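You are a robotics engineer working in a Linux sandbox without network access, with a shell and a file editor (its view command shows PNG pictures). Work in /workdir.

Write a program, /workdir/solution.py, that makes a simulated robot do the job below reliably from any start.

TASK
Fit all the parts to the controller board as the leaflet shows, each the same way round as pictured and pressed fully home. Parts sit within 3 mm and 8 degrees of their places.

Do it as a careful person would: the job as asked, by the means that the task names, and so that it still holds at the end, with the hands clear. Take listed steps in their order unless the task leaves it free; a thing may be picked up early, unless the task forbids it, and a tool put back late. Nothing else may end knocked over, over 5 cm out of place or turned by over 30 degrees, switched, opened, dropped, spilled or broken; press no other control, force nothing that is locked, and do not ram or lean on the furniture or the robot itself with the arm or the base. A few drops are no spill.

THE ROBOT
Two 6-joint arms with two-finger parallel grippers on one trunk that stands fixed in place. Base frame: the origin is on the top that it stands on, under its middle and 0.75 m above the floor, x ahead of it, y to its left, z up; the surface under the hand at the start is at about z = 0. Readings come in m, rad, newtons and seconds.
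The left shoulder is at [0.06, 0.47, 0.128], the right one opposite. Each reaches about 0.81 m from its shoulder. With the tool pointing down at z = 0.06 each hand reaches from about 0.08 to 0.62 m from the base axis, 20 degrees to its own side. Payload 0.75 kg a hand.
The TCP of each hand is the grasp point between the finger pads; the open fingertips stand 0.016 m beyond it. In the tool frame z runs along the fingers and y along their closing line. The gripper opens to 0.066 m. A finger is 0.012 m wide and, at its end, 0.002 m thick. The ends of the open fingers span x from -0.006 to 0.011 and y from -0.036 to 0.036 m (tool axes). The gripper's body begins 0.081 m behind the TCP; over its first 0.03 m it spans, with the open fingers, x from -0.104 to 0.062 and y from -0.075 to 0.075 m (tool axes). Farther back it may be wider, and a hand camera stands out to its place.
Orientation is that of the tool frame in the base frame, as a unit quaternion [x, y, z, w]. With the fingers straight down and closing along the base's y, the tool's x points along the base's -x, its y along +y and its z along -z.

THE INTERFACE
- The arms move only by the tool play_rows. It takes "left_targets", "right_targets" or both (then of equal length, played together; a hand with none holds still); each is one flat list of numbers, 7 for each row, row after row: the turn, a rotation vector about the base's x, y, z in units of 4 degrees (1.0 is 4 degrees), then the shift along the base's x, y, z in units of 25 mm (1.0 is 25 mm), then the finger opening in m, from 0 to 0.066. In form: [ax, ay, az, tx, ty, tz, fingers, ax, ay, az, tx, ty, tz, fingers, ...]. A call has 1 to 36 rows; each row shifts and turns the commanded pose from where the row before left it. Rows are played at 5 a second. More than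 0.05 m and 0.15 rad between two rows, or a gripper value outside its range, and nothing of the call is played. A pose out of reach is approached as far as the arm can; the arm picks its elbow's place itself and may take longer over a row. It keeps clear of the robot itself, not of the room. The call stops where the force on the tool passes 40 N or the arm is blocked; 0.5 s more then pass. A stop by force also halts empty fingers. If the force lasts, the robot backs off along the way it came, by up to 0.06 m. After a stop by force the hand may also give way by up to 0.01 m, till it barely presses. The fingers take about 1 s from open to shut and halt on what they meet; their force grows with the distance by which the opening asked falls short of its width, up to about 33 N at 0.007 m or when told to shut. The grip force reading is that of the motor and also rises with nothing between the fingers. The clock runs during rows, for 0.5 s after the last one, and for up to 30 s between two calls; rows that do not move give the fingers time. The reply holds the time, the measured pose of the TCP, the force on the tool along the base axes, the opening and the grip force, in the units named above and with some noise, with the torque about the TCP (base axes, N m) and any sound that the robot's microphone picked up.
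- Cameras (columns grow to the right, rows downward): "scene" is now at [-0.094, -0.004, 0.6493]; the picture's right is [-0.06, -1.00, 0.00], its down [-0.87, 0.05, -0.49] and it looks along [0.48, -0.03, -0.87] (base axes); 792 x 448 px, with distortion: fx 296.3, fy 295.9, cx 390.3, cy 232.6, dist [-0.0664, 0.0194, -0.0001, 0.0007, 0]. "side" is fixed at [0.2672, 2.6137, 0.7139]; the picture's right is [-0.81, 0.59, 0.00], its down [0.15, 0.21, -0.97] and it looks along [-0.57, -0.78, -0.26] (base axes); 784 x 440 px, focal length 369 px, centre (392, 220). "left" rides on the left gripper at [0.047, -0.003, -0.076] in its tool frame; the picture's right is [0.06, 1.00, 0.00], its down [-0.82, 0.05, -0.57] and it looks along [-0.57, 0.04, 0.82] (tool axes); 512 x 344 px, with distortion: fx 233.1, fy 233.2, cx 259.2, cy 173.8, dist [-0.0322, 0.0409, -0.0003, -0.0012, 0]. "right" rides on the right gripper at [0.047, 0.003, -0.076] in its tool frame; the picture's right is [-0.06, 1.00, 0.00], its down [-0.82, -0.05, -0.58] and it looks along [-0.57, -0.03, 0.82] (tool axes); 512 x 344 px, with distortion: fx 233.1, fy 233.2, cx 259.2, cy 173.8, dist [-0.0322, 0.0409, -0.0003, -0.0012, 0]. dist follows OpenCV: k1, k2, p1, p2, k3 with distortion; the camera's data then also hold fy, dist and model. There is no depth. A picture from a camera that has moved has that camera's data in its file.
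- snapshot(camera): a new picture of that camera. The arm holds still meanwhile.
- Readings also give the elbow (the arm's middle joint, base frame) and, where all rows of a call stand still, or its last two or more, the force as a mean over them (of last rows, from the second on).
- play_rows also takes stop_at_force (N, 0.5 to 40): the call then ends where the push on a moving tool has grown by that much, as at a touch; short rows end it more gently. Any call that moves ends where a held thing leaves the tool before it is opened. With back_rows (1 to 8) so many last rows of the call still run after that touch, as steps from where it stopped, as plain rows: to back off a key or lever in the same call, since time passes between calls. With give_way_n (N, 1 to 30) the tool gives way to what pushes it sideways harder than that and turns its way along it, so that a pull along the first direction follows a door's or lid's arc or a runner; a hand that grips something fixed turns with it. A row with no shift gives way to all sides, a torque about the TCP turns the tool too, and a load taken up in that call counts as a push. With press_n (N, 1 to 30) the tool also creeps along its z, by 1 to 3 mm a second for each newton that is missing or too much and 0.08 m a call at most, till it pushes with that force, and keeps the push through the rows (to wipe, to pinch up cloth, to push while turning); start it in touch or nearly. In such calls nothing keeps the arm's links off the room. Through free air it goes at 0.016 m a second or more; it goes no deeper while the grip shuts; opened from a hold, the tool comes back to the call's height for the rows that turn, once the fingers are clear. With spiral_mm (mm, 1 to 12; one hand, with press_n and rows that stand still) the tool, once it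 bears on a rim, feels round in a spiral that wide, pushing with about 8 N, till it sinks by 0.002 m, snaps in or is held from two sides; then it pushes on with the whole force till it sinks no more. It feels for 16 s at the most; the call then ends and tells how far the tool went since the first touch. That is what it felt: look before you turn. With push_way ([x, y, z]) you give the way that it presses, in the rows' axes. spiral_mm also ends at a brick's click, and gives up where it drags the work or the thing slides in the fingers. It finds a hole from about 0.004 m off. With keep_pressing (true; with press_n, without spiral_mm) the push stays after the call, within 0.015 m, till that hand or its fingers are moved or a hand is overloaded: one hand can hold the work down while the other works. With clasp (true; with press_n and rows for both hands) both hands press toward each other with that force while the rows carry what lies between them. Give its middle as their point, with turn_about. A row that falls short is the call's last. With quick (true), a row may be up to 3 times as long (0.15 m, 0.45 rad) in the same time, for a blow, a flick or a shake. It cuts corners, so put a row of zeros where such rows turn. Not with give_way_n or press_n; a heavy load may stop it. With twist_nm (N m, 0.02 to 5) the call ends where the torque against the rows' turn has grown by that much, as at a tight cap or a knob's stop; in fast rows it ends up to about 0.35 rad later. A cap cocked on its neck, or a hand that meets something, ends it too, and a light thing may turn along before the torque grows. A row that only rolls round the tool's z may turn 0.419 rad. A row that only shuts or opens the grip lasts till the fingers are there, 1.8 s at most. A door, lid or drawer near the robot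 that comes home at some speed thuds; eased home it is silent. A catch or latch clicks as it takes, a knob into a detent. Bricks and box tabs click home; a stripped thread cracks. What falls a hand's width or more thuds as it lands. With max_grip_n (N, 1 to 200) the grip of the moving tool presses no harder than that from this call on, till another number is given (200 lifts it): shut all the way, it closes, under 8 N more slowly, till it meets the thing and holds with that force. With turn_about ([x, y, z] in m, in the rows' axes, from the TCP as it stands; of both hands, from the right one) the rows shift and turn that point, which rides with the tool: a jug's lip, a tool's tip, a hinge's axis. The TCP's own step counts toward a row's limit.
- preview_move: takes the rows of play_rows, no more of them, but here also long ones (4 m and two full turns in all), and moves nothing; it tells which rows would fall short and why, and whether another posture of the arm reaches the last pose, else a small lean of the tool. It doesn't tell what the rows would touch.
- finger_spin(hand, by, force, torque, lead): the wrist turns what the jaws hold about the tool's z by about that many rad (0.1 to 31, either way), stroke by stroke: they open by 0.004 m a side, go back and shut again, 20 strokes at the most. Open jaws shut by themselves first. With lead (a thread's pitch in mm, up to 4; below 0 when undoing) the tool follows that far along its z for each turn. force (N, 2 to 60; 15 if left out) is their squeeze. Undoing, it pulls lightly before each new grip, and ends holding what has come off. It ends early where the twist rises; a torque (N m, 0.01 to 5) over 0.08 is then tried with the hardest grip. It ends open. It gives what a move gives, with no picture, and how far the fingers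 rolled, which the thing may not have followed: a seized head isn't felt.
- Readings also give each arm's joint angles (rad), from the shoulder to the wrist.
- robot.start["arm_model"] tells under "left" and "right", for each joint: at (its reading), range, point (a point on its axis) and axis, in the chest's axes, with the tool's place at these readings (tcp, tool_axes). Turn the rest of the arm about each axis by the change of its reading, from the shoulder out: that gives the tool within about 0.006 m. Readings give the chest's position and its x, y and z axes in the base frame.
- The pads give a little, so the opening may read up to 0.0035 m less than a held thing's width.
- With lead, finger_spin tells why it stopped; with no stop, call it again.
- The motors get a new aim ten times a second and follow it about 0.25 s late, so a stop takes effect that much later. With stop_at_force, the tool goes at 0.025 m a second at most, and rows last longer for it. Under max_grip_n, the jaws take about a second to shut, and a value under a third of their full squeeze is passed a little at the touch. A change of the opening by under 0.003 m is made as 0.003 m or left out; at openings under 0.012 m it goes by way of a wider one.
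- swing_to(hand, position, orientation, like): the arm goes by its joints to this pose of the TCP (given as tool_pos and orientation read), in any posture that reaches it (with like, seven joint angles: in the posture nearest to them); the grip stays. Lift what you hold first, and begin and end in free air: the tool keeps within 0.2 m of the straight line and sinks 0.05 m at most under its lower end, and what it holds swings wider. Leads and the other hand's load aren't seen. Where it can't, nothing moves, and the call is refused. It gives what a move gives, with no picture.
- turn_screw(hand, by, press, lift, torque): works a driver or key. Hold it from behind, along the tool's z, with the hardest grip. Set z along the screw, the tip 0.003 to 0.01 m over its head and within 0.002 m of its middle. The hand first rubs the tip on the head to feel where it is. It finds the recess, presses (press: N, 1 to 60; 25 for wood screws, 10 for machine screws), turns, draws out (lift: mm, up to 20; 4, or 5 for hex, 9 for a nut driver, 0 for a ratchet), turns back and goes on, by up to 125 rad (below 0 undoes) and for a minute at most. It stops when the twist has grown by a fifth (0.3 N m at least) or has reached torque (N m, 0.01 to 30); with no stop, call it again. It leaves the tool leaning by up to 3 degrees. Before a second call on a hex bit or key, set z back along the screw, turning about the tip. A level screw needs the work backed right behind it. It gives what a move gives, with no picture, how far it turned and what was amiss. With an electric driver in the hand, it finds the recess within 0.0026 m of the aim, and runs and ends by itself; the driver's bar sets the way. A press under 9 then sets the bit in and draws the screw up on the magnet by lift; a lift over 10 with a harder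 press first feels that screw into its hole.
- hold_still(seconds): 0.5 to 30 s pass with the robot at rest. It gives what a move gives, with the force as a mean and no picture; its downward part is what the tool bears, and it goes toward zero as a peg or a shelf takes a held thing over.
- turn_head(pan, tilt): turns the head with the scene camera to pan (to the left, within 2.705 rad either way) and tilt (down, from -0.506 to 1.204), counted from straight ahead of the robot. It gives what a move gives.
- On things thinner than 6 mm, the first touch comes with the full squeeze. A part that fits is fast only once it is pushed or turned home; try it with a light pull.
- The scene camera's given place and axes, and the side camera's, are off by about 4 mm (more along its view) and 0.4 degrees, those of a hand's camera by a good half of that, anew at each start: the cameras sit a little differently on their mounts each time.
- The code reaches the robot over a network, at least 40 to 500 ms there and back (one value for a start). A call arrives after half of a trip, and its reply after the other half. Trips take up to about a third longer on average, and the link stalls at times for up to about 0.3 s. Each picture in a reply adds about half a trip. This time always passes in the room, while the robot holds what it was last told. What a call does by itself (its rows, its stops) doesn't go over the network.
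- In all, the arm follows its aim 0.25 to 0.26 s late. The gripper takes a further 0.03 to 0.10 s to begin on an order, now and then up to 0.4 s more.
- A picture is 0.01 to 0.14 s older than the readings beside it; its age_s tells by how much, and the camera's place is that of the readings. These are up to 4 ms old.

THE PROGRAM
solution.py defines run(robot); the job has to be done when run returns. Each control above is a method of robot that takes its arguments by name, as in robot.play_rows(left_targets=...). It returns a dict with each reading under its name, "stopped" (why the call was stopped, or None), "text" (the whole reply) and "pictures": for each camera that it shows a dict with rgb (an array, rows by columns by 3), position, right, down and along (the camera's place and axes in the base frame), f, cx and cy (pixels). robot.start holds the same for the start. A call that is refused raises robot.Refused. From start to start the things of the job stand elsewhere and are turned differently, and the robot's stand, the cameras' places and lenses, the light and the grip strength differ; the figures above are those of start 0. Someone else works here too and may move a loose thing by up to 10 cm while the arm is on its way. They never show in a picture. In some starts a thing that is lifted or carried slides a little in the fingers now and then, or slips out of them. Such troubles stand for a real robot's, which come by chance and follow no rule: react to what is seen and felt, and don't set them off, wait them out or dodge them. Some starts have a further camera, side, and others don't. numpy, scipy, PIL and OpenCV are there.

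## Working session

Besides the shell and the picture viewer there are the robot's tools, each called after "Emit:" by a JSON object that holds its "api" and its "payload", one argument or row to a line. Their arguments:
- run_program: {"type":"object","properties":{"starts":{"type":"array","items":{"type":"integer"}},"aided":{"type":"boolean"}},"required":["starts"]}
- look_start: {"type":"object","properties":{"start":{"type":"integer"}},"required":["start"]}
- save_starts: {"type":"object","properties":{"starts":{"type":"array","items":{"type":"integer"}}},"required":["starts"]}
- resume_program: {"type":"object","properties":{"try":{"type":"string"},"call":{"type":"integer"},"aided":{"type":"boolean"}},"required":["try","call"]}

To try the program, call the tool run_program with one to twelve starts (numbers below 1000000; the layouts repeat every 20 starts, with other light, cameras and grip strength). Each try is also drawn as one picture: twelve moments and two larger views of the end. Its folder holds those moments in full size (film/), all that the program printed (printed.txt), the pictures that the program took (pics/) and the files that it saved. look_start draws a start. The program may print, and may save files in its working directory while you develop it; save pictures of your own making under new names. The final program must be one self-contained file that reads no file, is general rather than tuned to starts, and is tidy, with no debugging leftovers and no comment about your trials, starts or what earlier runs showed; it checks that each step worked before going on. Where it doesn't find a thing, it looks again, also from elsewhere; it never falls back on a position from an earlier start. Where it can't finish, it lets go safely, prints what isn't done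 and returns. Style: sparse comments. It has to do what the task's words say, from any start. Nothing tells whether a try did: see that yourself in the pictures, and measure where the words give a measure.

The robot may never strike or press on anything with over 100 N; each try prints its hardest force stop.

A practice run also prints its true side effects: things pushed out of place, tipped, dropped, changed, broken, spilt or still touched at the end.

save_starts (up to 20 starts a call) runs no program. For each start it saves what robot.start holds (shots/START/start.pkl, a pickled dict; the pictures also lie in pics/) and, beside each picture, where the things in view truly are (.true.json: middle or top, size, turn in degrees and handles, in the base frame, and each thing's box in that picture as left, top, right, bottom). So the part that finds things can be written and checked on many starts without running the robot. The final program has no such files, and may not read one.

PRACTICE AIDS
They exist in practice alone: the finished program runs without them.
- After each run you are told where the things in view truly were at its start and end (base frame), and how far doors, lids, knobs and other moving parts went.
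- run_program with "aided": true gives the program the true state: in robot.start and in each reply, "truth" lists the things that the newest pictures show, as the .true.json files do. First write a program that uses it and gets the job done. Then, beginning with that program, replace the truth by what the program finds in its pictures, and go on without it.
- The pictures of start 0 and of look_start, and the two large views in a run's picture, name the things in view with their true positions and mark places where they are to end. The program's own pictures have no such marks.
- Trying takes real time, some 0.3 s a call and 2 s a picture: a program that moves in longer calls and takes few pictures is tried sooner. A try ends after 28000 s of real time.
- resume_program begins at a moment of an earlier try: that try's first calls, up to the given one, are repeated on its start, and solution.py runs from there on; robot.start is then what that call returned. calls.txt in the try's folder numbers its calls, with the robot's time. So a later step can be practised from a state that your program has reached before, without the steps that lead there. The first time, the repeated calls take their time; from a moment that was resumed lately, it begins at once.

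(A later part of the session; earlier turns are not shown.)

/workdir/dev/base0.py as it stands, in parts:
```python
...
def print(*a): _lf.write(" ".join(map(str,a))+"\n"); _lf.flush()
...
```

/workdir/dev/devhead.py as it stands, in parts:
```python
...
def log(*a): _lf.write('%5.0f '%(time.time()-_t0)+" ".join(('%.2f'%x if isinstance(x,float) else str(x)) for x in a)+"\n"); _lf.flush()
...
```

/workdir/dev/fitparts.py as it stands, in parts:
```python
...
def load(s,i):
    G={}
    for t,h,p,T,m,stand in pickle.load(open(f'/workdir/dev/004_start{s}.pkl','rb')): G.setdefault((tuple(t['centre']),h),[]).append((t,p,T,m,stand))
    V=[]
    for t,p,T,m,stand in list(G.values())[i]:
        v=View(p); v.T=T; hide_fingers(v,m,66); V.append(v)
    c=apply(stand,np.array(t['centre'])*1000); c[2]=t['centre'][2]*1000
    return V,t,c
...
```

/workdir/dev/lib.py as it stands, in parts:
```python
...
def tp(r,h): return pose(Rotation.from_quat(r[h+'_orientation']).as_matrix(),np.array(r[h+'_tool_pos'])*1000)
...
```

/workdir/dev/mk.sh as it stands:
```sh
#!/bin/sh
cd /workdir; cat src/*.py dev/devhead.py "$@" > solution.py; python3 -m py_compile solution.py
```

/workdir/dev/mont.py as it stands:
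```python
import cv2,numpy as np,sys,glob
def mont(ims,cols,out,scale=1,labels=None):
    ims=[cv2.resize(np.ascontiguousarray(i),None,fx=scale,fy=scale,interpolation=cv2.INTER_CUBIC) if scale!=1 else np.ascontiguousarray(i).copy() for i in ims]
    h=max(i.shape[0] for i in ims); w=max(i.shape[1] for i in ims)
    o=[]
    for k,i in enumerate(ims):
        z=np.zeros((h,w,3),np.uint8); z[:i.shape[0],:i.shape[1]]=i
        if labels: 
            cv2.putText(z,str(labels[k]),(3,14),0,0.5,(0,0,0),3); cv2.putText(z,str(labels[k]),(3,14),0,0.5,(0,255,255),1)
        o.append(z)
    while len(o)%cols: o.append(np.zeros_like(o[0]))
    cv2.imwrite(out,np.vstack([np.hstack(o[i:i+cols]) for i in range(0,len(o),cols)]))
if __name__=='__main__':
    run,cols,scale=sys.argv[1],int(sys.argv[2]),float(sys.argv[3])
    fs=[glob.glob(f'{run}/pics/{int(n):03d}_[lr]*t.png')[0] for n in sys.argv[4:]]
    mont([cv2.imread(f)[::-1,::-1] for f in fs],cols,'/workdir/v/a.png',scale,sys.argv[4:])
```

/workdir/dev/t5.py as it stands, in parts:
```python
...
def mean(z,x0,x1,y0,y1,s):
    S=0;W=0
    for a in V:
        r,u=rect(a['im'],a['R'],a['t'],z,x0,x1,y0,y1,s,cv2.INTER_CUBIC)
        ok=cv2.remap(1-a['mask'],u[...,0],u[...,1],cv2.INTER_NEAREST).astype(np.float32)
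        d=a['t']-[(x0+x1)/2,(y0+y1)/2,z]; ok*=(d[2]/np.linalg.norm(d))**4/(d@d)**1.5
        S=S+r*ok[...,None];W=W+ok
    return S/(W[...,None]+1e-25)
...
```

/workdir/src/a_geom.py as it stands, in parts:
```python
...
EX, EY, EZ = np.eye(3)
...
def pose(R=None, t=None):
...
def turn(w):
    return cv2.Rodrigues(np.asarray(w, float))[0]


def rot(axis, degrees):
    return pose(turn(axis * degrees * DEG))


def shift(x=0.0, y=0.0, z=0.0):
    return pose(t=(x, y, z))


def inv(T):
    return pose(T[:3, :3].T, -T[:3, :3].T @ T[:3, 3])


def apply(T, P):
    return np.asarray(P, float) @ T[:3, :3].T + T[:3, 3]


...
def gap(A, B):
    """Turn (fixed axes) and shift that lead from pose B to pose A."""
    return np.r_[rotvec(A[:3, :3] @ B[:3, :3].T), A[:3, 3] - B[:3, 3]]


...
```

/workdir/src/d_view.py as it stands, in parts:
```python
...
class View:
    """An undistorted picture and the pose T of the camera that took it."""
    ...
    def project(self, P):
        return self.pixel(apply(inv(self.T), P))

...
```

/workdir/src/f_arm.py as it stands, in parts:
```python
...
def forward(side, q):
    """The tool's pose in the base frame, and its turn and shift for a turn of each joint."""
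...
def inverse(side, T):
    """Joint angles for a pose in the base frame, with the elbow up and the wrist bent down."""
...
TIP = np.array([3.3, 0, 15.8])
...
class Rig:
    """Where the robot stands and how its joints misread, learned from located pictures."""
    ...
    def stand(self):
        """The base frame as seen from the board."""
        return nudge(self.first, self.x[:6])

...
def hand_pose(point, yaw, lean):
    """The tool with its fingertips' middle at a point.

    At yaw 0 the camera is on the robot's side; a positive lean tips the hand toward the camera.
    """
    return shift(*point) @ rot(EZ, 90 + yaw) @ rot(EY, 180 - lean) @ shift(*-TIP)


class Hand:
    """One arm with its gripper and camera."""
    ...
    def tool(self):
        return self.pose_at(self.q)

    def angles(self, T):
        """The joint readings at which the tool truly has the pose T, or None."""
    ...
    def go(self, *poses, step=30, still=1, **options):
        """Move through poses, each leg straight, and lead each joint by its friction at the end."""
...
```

```bash
cd /workdir && for d in runs/014_*; do echo $d; grep -v -e servo -e ' cal ' -e held -e ' part 0' $d/log.txt | cut -c6-420; done
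```

```text
runs/014_start25
 width 17.30 32.90
 miss [ 0.39 -2.39  0.13  0.82  4.38 -6.66] [ -0.5  -15.42   6.     3.2   -3.5   -2.5 ]
 miss [-0.6  -1.15 -0.16 -1.03 -1.68 -9.15] lag [ -2.55 -15.37   6.     3.2   -3.5   -2.5 ] want [ -5.56 -28.33  62.15  27.15 -66.73  -7.48] got [ -1.32  -0.85  43.95  25.92 -53.4   -0.26]
 hover 28 0.54 0.69 dG [ 0.08  0.07  0.12  0.21 -0.02 -0.28] part [-0.82 -1.21 -0.25 -0.82 -1.01 10.74] (array([-56. ,  -1.1,  44. ]), 0.0, 1)
 miss [-0.11 -0.02  0.15 -0.53  0.5  -3.02] lag [ -1.56 -15.35   6.    -3.2    0.41   1.43] want [ -4.26 -22.05  28.8   -1.8  -32.19  -7.95] got [ -5.26 -15.4   27.3   -0.14 -36.1  -11.88]
 hover 30 0.53 0.68 dG [ 0.03 -0.25  0.06 -0.03  0.02 -0.06] part [-0.15 -0.29  0.06  0.76  1.52 11.34] (array([-54. ,   1.9,  44. ]), 1.0, 2)
 miss [ 0.26  0.24  0.07 -1.89  2.07  0.37] lag [  0.69 -15.45   6.    -1.3   -2.47   2.5 ] want [  0.68  -0.85   6.35   0.16 -11.19   1.79] got [ -0.22   4.09  -3.45  -1.62 -12.22   0.05]
 hover 32 0.53 0.69 dG [ 0.07  0.54 -0.09  0.17 -0.08 -0.26] part [ 0.31  0.69  0.23 -0.79  3.12 11.02] (array([-56. ,   2.9,  44. ]), 1.0, 3)
 miss [-0.2   0.06 -0.39 -1.15  0.26 -1.01] lag [ 2.55  9.31  1.26 -3.2   1.28 -2.5 ] want [ 2.61  7.95 -4.25 -1.67  9.47  6.96] got [  1.91  13.94 -11.51   1.8   11.69  12.07]
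 hover 34 0.54 0.68 dG [ 0.05  0.21  0.01  0.09  0.03 -0.15] part [-0.13  0.21 -0.32  0.11  1.39  7.41] (array([-55. ,   1.9,  40. ]), 0.0, 2)
 saved 34 F [ 9.53 -5.52 -0.4 ]
 {'press_n': 5} ["right joints allow a turn about the tool's z of: [0.349, -5.585]"] t 54.10 F [ 3.48 -1.74  9.9 ] by arm [-0.07  0.68 -0.42 -2.88  2.62  6.13]
   dG [ 0.09  0.12 -0.21  0.25  0.   -0.5 ] part [ 0.01  0.73 -0.12 -1.98  2.33  6.89] (array([-57. ,   2.9,  39. ]), 0.0, 2) (array([-0. ,  0.9, 23. ]), 0.0, 0)
   dG [ 0.08 -3.31 -0.06 -0.38  0.07  0.23] part [-0.09 -2.35 -0.35 -0.53 -0.19  1.67] (array([-56. ,  -0.1,  34. ]), 0.0, 1) (array([-0. ,  0.9, 23. ]), 0.0, 0)
   call 39 play_rows STOP None ["right joints allow a turn about the tool's z of: [0.349, -5.585]", 'heard: snap']
 {'press_n': 25} ["right joints allow a turn about the tool's z of: [0.349, -5.585]", 'heard: snap'] t 72.20 F [11.52 -8.22 28.  ] by arm [-0.04 -2.05 -0.42 -2.35  0.49 -0.9 ]
   dG [ 0.08 -0.33 -0.13 -0.49 -0.03  0.28] part [-0.   -2.41 -0.26 -0.39  0.   -0.93] (array([-56. ,  -0.1,  32. ]), 0.0, 0) (array([-0. ,  0.9, 23. ]), 0.0, 0)
 (array([-56. ,  -0.1,  32. ]), 0.0, 0)
runs/014_start65
 width 17.30 33.50
 miss [-0.19 -2.3  -0.09 -0.56 -0.47 -4.27] [ -2.55 -15.4    6.     3.2   -3.5   -2.5 ]
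 miss [ -0.13  -1.15  -0.11  -1.5   -1.13 -12.55] lag [ -2.55 -15.24   6.     3.2   -2.87  -2.5 ] want [ -6.2  -39.64  90.42  17.48 -87.27 -10.67] got [  0.49  -9.6   79.56   9.02 -87.9    0.03]
 hover 30 0.49 0.63 dG [ 0.05  0.22  0.44  0.11  0.07 -0.24] part [-0.52 -1.05 -0.5   0.68 -3.42  7.12] (array([-54. ,  -3.1,  40. ]), 0.0, 1)
 miss [-0.38 -0.07 -0.08 -0.12 -1.66 -1.63] lag [ -2.54 -15.15   4.56  -2.03  -3.5   -2.5 ] want [ -3.4  -26.12  23.38   1.51 -17.76 -12.52] got [ -2.62 -23.82  24.82   6.74 -17.24 -11.65]
 hover 32 0.48 0.64 dG [ 0.04 -0.12  0.15  0.04 -0.03 -0.1 ] part [-0.46 -0.23 -0.18  2.48 -3.2  12.54] (array([-52. ,  -3.1,  45. ]), 1.0, 1)
 miss [-0.08  0.26 -0.1   0.19 -1.51  1.03] lag [ 1.62 -8.1  -3.11 -3.2   1.73 -2.5 ] want [  1.34  -0.62   9.99  -5.16 -16.79  -0.52] got [  2.27  -7.68  19.09  -1.63 -22.02   1.17]
 hover 34 0.49 0.64 dG [ 0.04  0.03 -0.02  0.04 -0.01 -0.07] part [-0.19  0.26 -0.1   2.58 -2.97 11.2 ] (array([-52. ,  -3.1,  43. ]), 1.0, 2)
 miss [ 0.3   0.45  0.16 -1.29 -0.78  2.11] lag [-0.34 15.21 -6.   -2.63  3.5   0.63] want [ 1.88  7.86 -3.02 -5.36 -2.5   1.51] got [  4.63   0.94   2.31  -5.93 -10.3    1.58]
 hover 36 0.50 0.64 dG [ 0.14 -0.03 -0.09  0.03 -0.01 -0.09] part [ 0.16  0.38  0.27  1.11 -2.61 10.25] (array([-54. ,  -3.1,  42. ]), 1.0, 2)
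 saved 36 F [ 4.98 -1.57  3.4 ]
 {'press_n': 5} ["right joints allow a turn about the tool's z of: [0.349, -5.585]"] t 53.60 F [-5.73  4.3  11.1 ] by arm [ 0.69  0.94  0.17 -2.14 -1.03  5.46]
   dG [ 0.11  0.81 -0.29  0.3  -0.09 -0.54] part [ 0.64  1.73  0.52 -1.81 -0.43  6.  ] (array([-56. ,  -0.1,  38. ]), 1.0, 3) (array([-0. ,  0.9, 23. ]), 0.0, 0)
 {'press_n': 15, 'spiral_mm': 4} ["right joints allow a turn about the tool's z of: [0.349, -5.585]", 'the right tool went since the first touch: [-0.0001, -0.002, -0.0037]'] t 71.30 F [-12.99   7.3   12.1 ] by arm [ 1.6   3.99  0.54 -0.7  -1.39  2.29]
   dG [ 0.01 -0.59  0.1  -0.53 -0.    0.24] part [ 1.52  3.35  0.4   0.13 -0.27  2.09] (array([-55. ,  -0.1,  35. ]), 1.0, 6) (array([-0. ,  0.9, 23. ]), 0.0, 0)
 {'press_n': 25} ["right joints allow a turn about the tool's z of: [0.349, -5.585]"] t 73.80 F [-0.29 -0.66 30.3 ] by arm [ 1.73  3.77  0.34 -0.4  -0.84  0.94]
   dG [ 0.16 -1.86  0.19 -0.02  0.06 -0.21] part [ 1.55  1.84  0.16 -0.02 -0.13  1.27] (array([-55. ,  -0.1,  34. ]), 1.0, 4) (array([-0. ,  0.9, 23. ]), 0.0, 0)
 (array([-55. ,  -0.1,  34. ]), 0.0, 3)
```

```bash
cd /workdir && export OMP_NUM_THREADS=1 && cat > dev/t17.py <<'E'
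from lib import *
for run in ('012','013'):
    D=pickle.load(open(glob.glob(f'/workdir/runs/{run}_start5/m.pkl')[0],'rb'))
    R0=D[0][1][:3,:3]; V=turn(EY*np.pi)
    print(run,'start tilt',gap(pose(R0),pose(V))[:3]*57.3)
    import collections; by=collections.defaultdict(list)
    for tag,cmd,q,t in D:
        c=pose(cmd[:3,:3]@R0.T@V,cmd[:3,3]); by[tag].append(np.r_[(q-inverse('right',c))*1000,gap(forward('right',q)[0],c)*np.array([1000]*3+[1]*3)])
    for k,v in by.items(): print('%8s'%k,np.round(np.mean(v,0),1),np.round(np.std(v,0),1)[:6])
for s in range(8):
    st=pickle.load(open(f'/workdir/shots/{s}/start.pkl','rb'))
    print(s,[(st[h+'_tool_pos'],np.round(gap(tp(st,h),pose(V))[:3]*1000,1).tolist()) for h in('left','right')])
E
python3 dev/t17.py
```

```text
012 start tilt [-0.63  0.42  0.31]
      to [  2.6  -4.    4.5  -2.   16.9  -5.7 -16.4   5.9   8.5  -2.7  -3.7   0.6] [0. 0. 0. 0. 0. 0.]
    rest [  2.4  -0.9   3.9  -2.   11.9  -4.8 -14.3   4.9   7.3  -2.1  -2.7  -0.7] [0.2 3.5 7.9 0.1 6.3 1. ]
  updown [ 1.9 -1.6 -5.9 -1.6 15.4 -4.7 -7.7  2.1  6.7 -1.3 -1.3  2.5] [0.2 0.6 4.2 0.1 2.1 0.9]
  downup [  2.3   4.9  14.6  -2.1   2.5  -3.8 -20.6   8.    6.3  -2.2  -3.1  -6.6] [0.2 0.3 5.8 0.1 2.9 0. ]
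      up [  2.7   9.6   5.8  -1.8   8.5  -3.7 -22.3   9.    6.4  -1.9  -1.9  -6.2] [0.1 0.3 5.5 0.1 1.3 0. ]
    down [  2.7   4.6  -6.   -1.8  13.9  -3.7 -11.9   4.    6.5  -1.4  -0.7  -0.3] [0.1 0.1 3.2 0.2 0.9 0. ]
     far [ -9.5  13.6 -12.3   0.8  11.   -4.8 -11.3   4.7  -4.7   2.9   0.8  -0.1] [5.3 1.1 1.9 0.7 3.9 3.8]
    back [ -1.6  -3.9   5.    0.2   9.7 -13.1  -9.5   5.   11.5  -0.8  -3.2   0.4] [1.6 3.7 6.  0.1 4.  2.1]
     up1 [ -0.3   1.9   4.5   0.1   9.2  -8.4 -13.9   7.2   8.1  -1.2  -2.5  -2.2] [0.1 1.4 4.4 0.2 2.7 0.9]
     dn1 [ -0.1   1.6  -3.7  -0.3  13.5  -7.6 -10.3   4.8   7.6  -0.7  -1.6   0.4] [0.2 1.  5.3 0.5 2.3 0.6]
013 start tilt [-0.63  0.42  0.31]
      to [  2.7  -4.2   5.8  -2.   15.6  -5.6 -16.2   5.9   8.6  -2.8  -3.7   0.3] [0. 0. 0. 0. 0. 0.]
    slow [ 2.  -2.6 -3.1 -1.6 12.9 -3.8 -7.2  1.8  6.1 -1.4 -1.4  2.1] [0.2 0.7 1.6 0.2 0.9 0.1]
  dither [  0.9  10.7  -2.8  -3.6  10.5  -3.3 -18.    5.    4.9  -0.3  -1.3  -4.1] [2.4 3.7 3.9 0.8 4.1 1.9]
 farback [  2.2  -3.8   3.2  -1.1  11.2  -4.8 -10.    3.7   7.2  -2.1  -2.4   0.8] [ 2.2  5.5 10.8  0.8  5.9  2.7]
  from-1 [ -1.9  -0.1 -11.2  -4.4   9.2  -3.7  -0.1  -4.9   2.5   2.    0.    3.3] [0.2 0.6 1.4 1.6 1.7 0.1]
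   from1 [  3.   30.5  -3.6  -1.6  14.1  -1.7 -37.3  16.8   4.9  -1.8  -1.2 -13. ] [2.2 0.5 1.5 1.3 1.  2.1]
0 [([0.3251, 0.1366, 0.2203], [12.0, 8.0, -6.0]), ([0.3662, -0.1988, 0.2205], [-10.0, 12.0, 6.0])]
1 [([0.3153, 0.1594, 0.2493], [12.0, 8.0, -4.0]), ([0.322, -0.1435, 0.2207], [-12.0, 12.0, 6.0])]
2 [([0.331, 0.1212, 0.2199], [14.0, 10.0, -4.0]), ([0.3669, -0.1975, 0.2206], [-10.0, 12.0, 6.0])]
3 [([0.2683, 0.2312, 0.3344], [8.0, 8.0, -2.0]), ([0.2883, -0.0151, 0.2191], [-16.0, 8.0, 4.0])]
4 [([0.3459, 0.0699, 0.2192], [16.0, 8.0, -4.0]), ([0.3112, -0.1663, 0.2832], [-10.0, 10.0, 4.0])]
5 [([0.3383, 0.0977, 0.2194], [14.0, 10.0, -6.0]), ([0.3074, -0.1734, 0.265], [-10.0, 8.0, 6.0])]
6 [([0.3115, 0.1664, 0.278], [8.0, 10.0, -2.0]), ([0.3193, -0.1498, 0.2605], [-10.0, 12.0, 6.0])]
7 [([0.3294, 0.1247, 0.2614], [14.0, 6.0, -4.0]), ([0.323, -0.1407, 0.2658], [-12.0, 10.0, 6.0])]
```

```bash
cd /workdir && cat > dev/others.py <<'E'
import json,glob,numpy as np
SH={'processor module':'P','driver module':'D','plug-in relay':'R','blade fuse':'F','terminal plug':'T','power plug':'W'}
for s in range(20):
    seen={}
    for f in glob.glob(f'/workdir/shots/{s}/pics/*.true.json'):
        t=json.load(open(f)); t=t if isinstance(t,list) else t['things']
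        for x in t: seen[(x['name'],tuple(np.round(x['centre'],2)))]=x
    kit=[x for x in seen.values() if x['name']=='controller kit board'][0]
    o=[]
    for x in seen.values():
        if x['name'] in SH or 'board' in x['name'] or 'lead' in x['name']: continue
        X=-(x['centre'][1]-kit['centre'][1])*1000; Y=(x['centre'][0]-kit['centre'][0])*1000
        o.append('%s(%d,%d,z%d,yaw%d,t%d,%s)'%(x['name'][-7:],X,Y,x['centre'][2]*1000,x['yaw']+90,x['tilt'],'' if 'knob' in x['name'] or 'leaf' in x['name'] else x['size']))
    print(s,kit['centre'][1],' '.join(o))
E
python3 dev/others.py; cat > dev/exp_g.py <<'E'
def main(robot):
    rig=Rig(); H={s:Hand(robot,rig,s) for s in('left','right')}; L,R=H['left'],H['right']; out=[]
    base=lambda x,y,z: rig.stand@shift(x,y,z)
    R.go(base(280,-110,130)@rot(EY,180),step=45)
    for yaw in(0,90,150):
        R.go(base(280,-110,130)@rot(EZ,yaw)@rot(EY,180),step=45)
        if yaw==0:
            r=robot.swing_to(hand='left',position=[.28,.14,.25],orientation=list(Rotation.from_matrix((rot(EX,-125)@rot(EZ,90)@rot(EY,0))[:3,:3]@np.eye(3)).inv().as_quat()))
        out.append((R.q,robot.snapshot(camera='left')['pictures']['left'],robot.snapshot(camera='scene')['pictures']['scene']))
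    pickle.dump(out,open('g.pkl','wb'))
E
python3 - <<'E'
import sys; sys.path.insert(0,'/workdir/dev')
from lib import *
print(np.round((rot(EX,-125)@rot(EZ,90))[:3,:3].T,2))
T=shift(280,140,230)@rot(EZ,0)@rot(EX,125)@rot(EZ,90); print(np.round(T,2),inverse('left',T))
T=shift(280,140,230)@rot(EZ,0)@rot(EX,115)@rot(EZ,-90); print(np.round(T,2),inverse('left',T))
E
```

```text
0 -0.07 ed knob(146,-100,z14,yaw148,t0,) leaflet(82,253,z133,yaw-9,t0,)
1 -0.07 ed knob(125,-104,z14,yaw-33,t0,) leaflet(97,267,z133,yaw-4,t0,)
2 -0.07 ed knob(178,-81,z14,yaw194,t0,) leaflet(-6,231,z133,yaw-1,t0,)
3 0.03 ed knob(-107,-102,z14,yaw2,t0,) leaflet(65,260,z133,yaw2,t0,)
4 -0.07 leaflet(89,284,z133,yaw3,t0,)
5 -0.07 leaflet(-4,292,z133,yaw1,t0,)
6 -0.07 leaflet(67,236,z133,yaw-3,t0,)
7 -0.07 leaflet(24,287,z133,yaw3,t0,)
8 -0.07 ed knob(-59,-99,z14,yaw144,t0,) leaflet(0,258,z133,yaw-11,t0,)
9 0.03 leaflet(-71,273,z133,yaw4,t0,)
10 -0.07 leaflet(17,264,z133,yaw2,t0,)
11 -0.02 leaflet(-18,283,z133,yaw4,t0,)
12 0.03 ed knob(23,-118,z8,yaw-55,t0,) leaflet(-75,251,z133,yaw-5,t0,)
13 -0.02 leaflet(-126,244,z133,yaw-3,t0,)
14 0.03 leaflet(49,245,z133,yaw0,t0,)
15 -0.07 leaflet(-118,269,z133,yaw0,t0,)
16 -0.02 ed knob(173,-102,z14,yaw215,t0,) leaflet(22,261,z133,yaw-10,t0,)
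17 0.03 leaflet(-77,231,z133,yaw0,t0,)
18 0.03 ed knob(168,-98,z14,yaw-64,t0,) leaflet(-56,255,z133,yaw4,t0,)
19 -0.07 ed knob(161,-121,z8,yaw2,t90,) leaflet(98,260,z133,yaw-4,t0,)
[[ 0.   -0.57 -0.82]
 [-1.   -0.   -0.  ]
 [ 0.    0.82 -0.57]]
[[  0.    -1.     0.   280.  ]
 [ -0.57  -0.    -0.82 140.  ]
 [  0.82   0.    -0.57 230.  ]
 [  0.     0.     0.     1.  ]] [-0.65 -0.23  2.1  -1.02  0.87 -1.68]
[[  0.     1.     0.   280.  ]
 [  0.42  -0.    -0.91 140.  ]
 [ -0.91   0.    -0.42 230.  ]
 [  0.     0.     0.     1.  ]] [-0.6  -0.23  2.21 -1.33  0.88  1.76]
```

```bash
cd /workdir && cat > dev/exp_g.py <<'E'
def main(robot):
    rig=Rig(); H={s:Hand(robot,rig,s) for s in('left','right')}; L,R=H['left'],H['right']; out=[]
    R.go(hand_pose((110,-50,90),0,0),step=45)
    T=hand_pose((-30,-50,190),-100,48); log(L.angles(T)); L.go(T,step=45)
    for yaw in(0,90,-60,150):
        R.go(hand_pose((110,-50,90),yaw,0),step=45); log(R.q)
        out.append((R.q,robot.snapshot(camera='left')['pictures']['left'],robot.snapshot(camera='scene')['pictures']['scene'],R.tool,L.tool@L.mount,rig.stand))
    pickle.dump(out,open('g.pkl','wb'))
E
dev/mk.sh dev/exp_g.py
```

```text
(no output)
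```

Emit:
{"api": "run_program", "payload": {
  "starts": [9],
  "aided": true
}}

```text
start 9: the program ran to its end; ended at 44 s after 14 calls; force stops 0; side effects: none; picture: runs/015_start9/film.png
truly, at the start (base frame, m): processor module middle [0.326, 0.295, 0.016], turned -64.0 degrees; driver module middle [0.327, 0.229, 0.014], turned 94.0 degrees; driver module middle [0.347, 0.356, 0.012], turned -83.0 degrees; driver module middle [0.371, 0.157, 0.014], turned 162.0 degrees; plug-in relay middle [0.419, -0.12, 0.014], turned -70.0 degrees; plug-in relay middle [0.317, -0.25, 0.014], turned -150.0 degrees; blade fuse middle [0.42, 0.364, 0.002], turned -36.0 degrees; terminal plug middle [0.311, -0.305, 0.007], turned -130.0 degrees; terminal plug middle [0.409, -0.296, 0.007], turned -88.0 degrees; terminal plug middle [0.423, 0.15, 0.013], turned 54.0 degrees; power plug middle [0.353, -0.093, 0.012], turned -19.0 degrees; controller board middle [0.325, 0.03, 0.023], turned -90.0 degrees; controller kit board middle [0.325, 0.03, 0.008], turned -90.0 degrees; controller leaflet middle [0.599, 0.101, 0.133], turned -86.0 degrees; test lead middle [0.372, 0.537, 0.009]; test lead middle [0.288, 0.537, 0.009]
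truly, at the end (base frame, m): plug-in relay middle [0.419, -0.12, 0.014], turned -70.0 degrees; plug-in relay middle [0.317, -0.25, 0.014], turned -150.0 degrees; terminal plug middle [0.409, -0.296, 0.007], turned -88.0 degrees; power plug middle [0.353, -0.093, 0.012], turned -19.0 degrees; speed knob middle [0.236, -0.125, 0.014], turned -83.0 degrees; controller board middle [0.325, 0.03, 0.023], turned -90.0 degrees; controller kit board middle [0.325, 0.03, 0.008], turned -90.0 degrees; controller leaflet middle [0.599, 0.101, 0.133], turned -86.0 degrees; badge board middle [0.293, -0.22, -0.269], turned -90.0 degrees; shirt tub middle [0.355, -0.505, 0.04], turned 180.0 degrees; orange t-shirt middle [0.365, -0.514, 0.039], its own corners (two of the hem, then the upper outer ends) [[0.37, -0.433, 0.006], [0.388, -0.509, 0.005], [0.267, -0.53, 0.005], [0.438, -0.453, 0.007]], the middle of its top edge [0.312, -0.606, 0.006], 17% lying open
```

```bash
cd /workdir && cat runs/015*/log.txt; cat > dev/t18.py <<'E'
from lib import *
out=pickle.load(open(glob.glob('/workdir/runs/015*/g.pkl')[0],'rb')); ims=[]
for q,p,sc,tool,cam,stand in out:
    v=View(p); v.T=cam; s=2
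    im=(255*(cv2.resize(v.rgb,None,fx=s,fy=s,interpolation=cv2.INTER_CUBIC).clip(0,255)/255)**.6).astype(np.uint8)[...,::-1].copy()
    C=np.array([(x,y,z) for x in(-104,62) for y in(-75,75) for z in(-81,-111)],float); u=v.project(apply(tool,C))*s
    for i in range(8):
        for j in range(i):
            if (C[i]!=C[j]).sum()==1: cv2.line(im,tuple(u[i].astype(int)),tuple(u[j].astype(int)),(0,255,255),1)
    cv2.circle(im,tuple((v.project(apply(tool,TIP))*s).astype(int)),3,(0,0,255),-1)
    ims.append(im[::-1,::-1][:620,130:900])
mont(ims,2,'/workdir/v/a.png')
E
python3 dev/t18.py
```

```text
    2 [-0.85  0.1   1.75 -0.85  0.88  1.31]
   11 [ 1.02  0.27  1.63 -0.    1.25  1.02]
   18 [ 1.01  0.29  1.58  0.03  1.29 -0.56]
   29 [ 1.02  0.29  1.59 -0.02  1.29  2.07]
   45 [ 1.03  0.29  1.6  -0.    1.29 -1.58]
```

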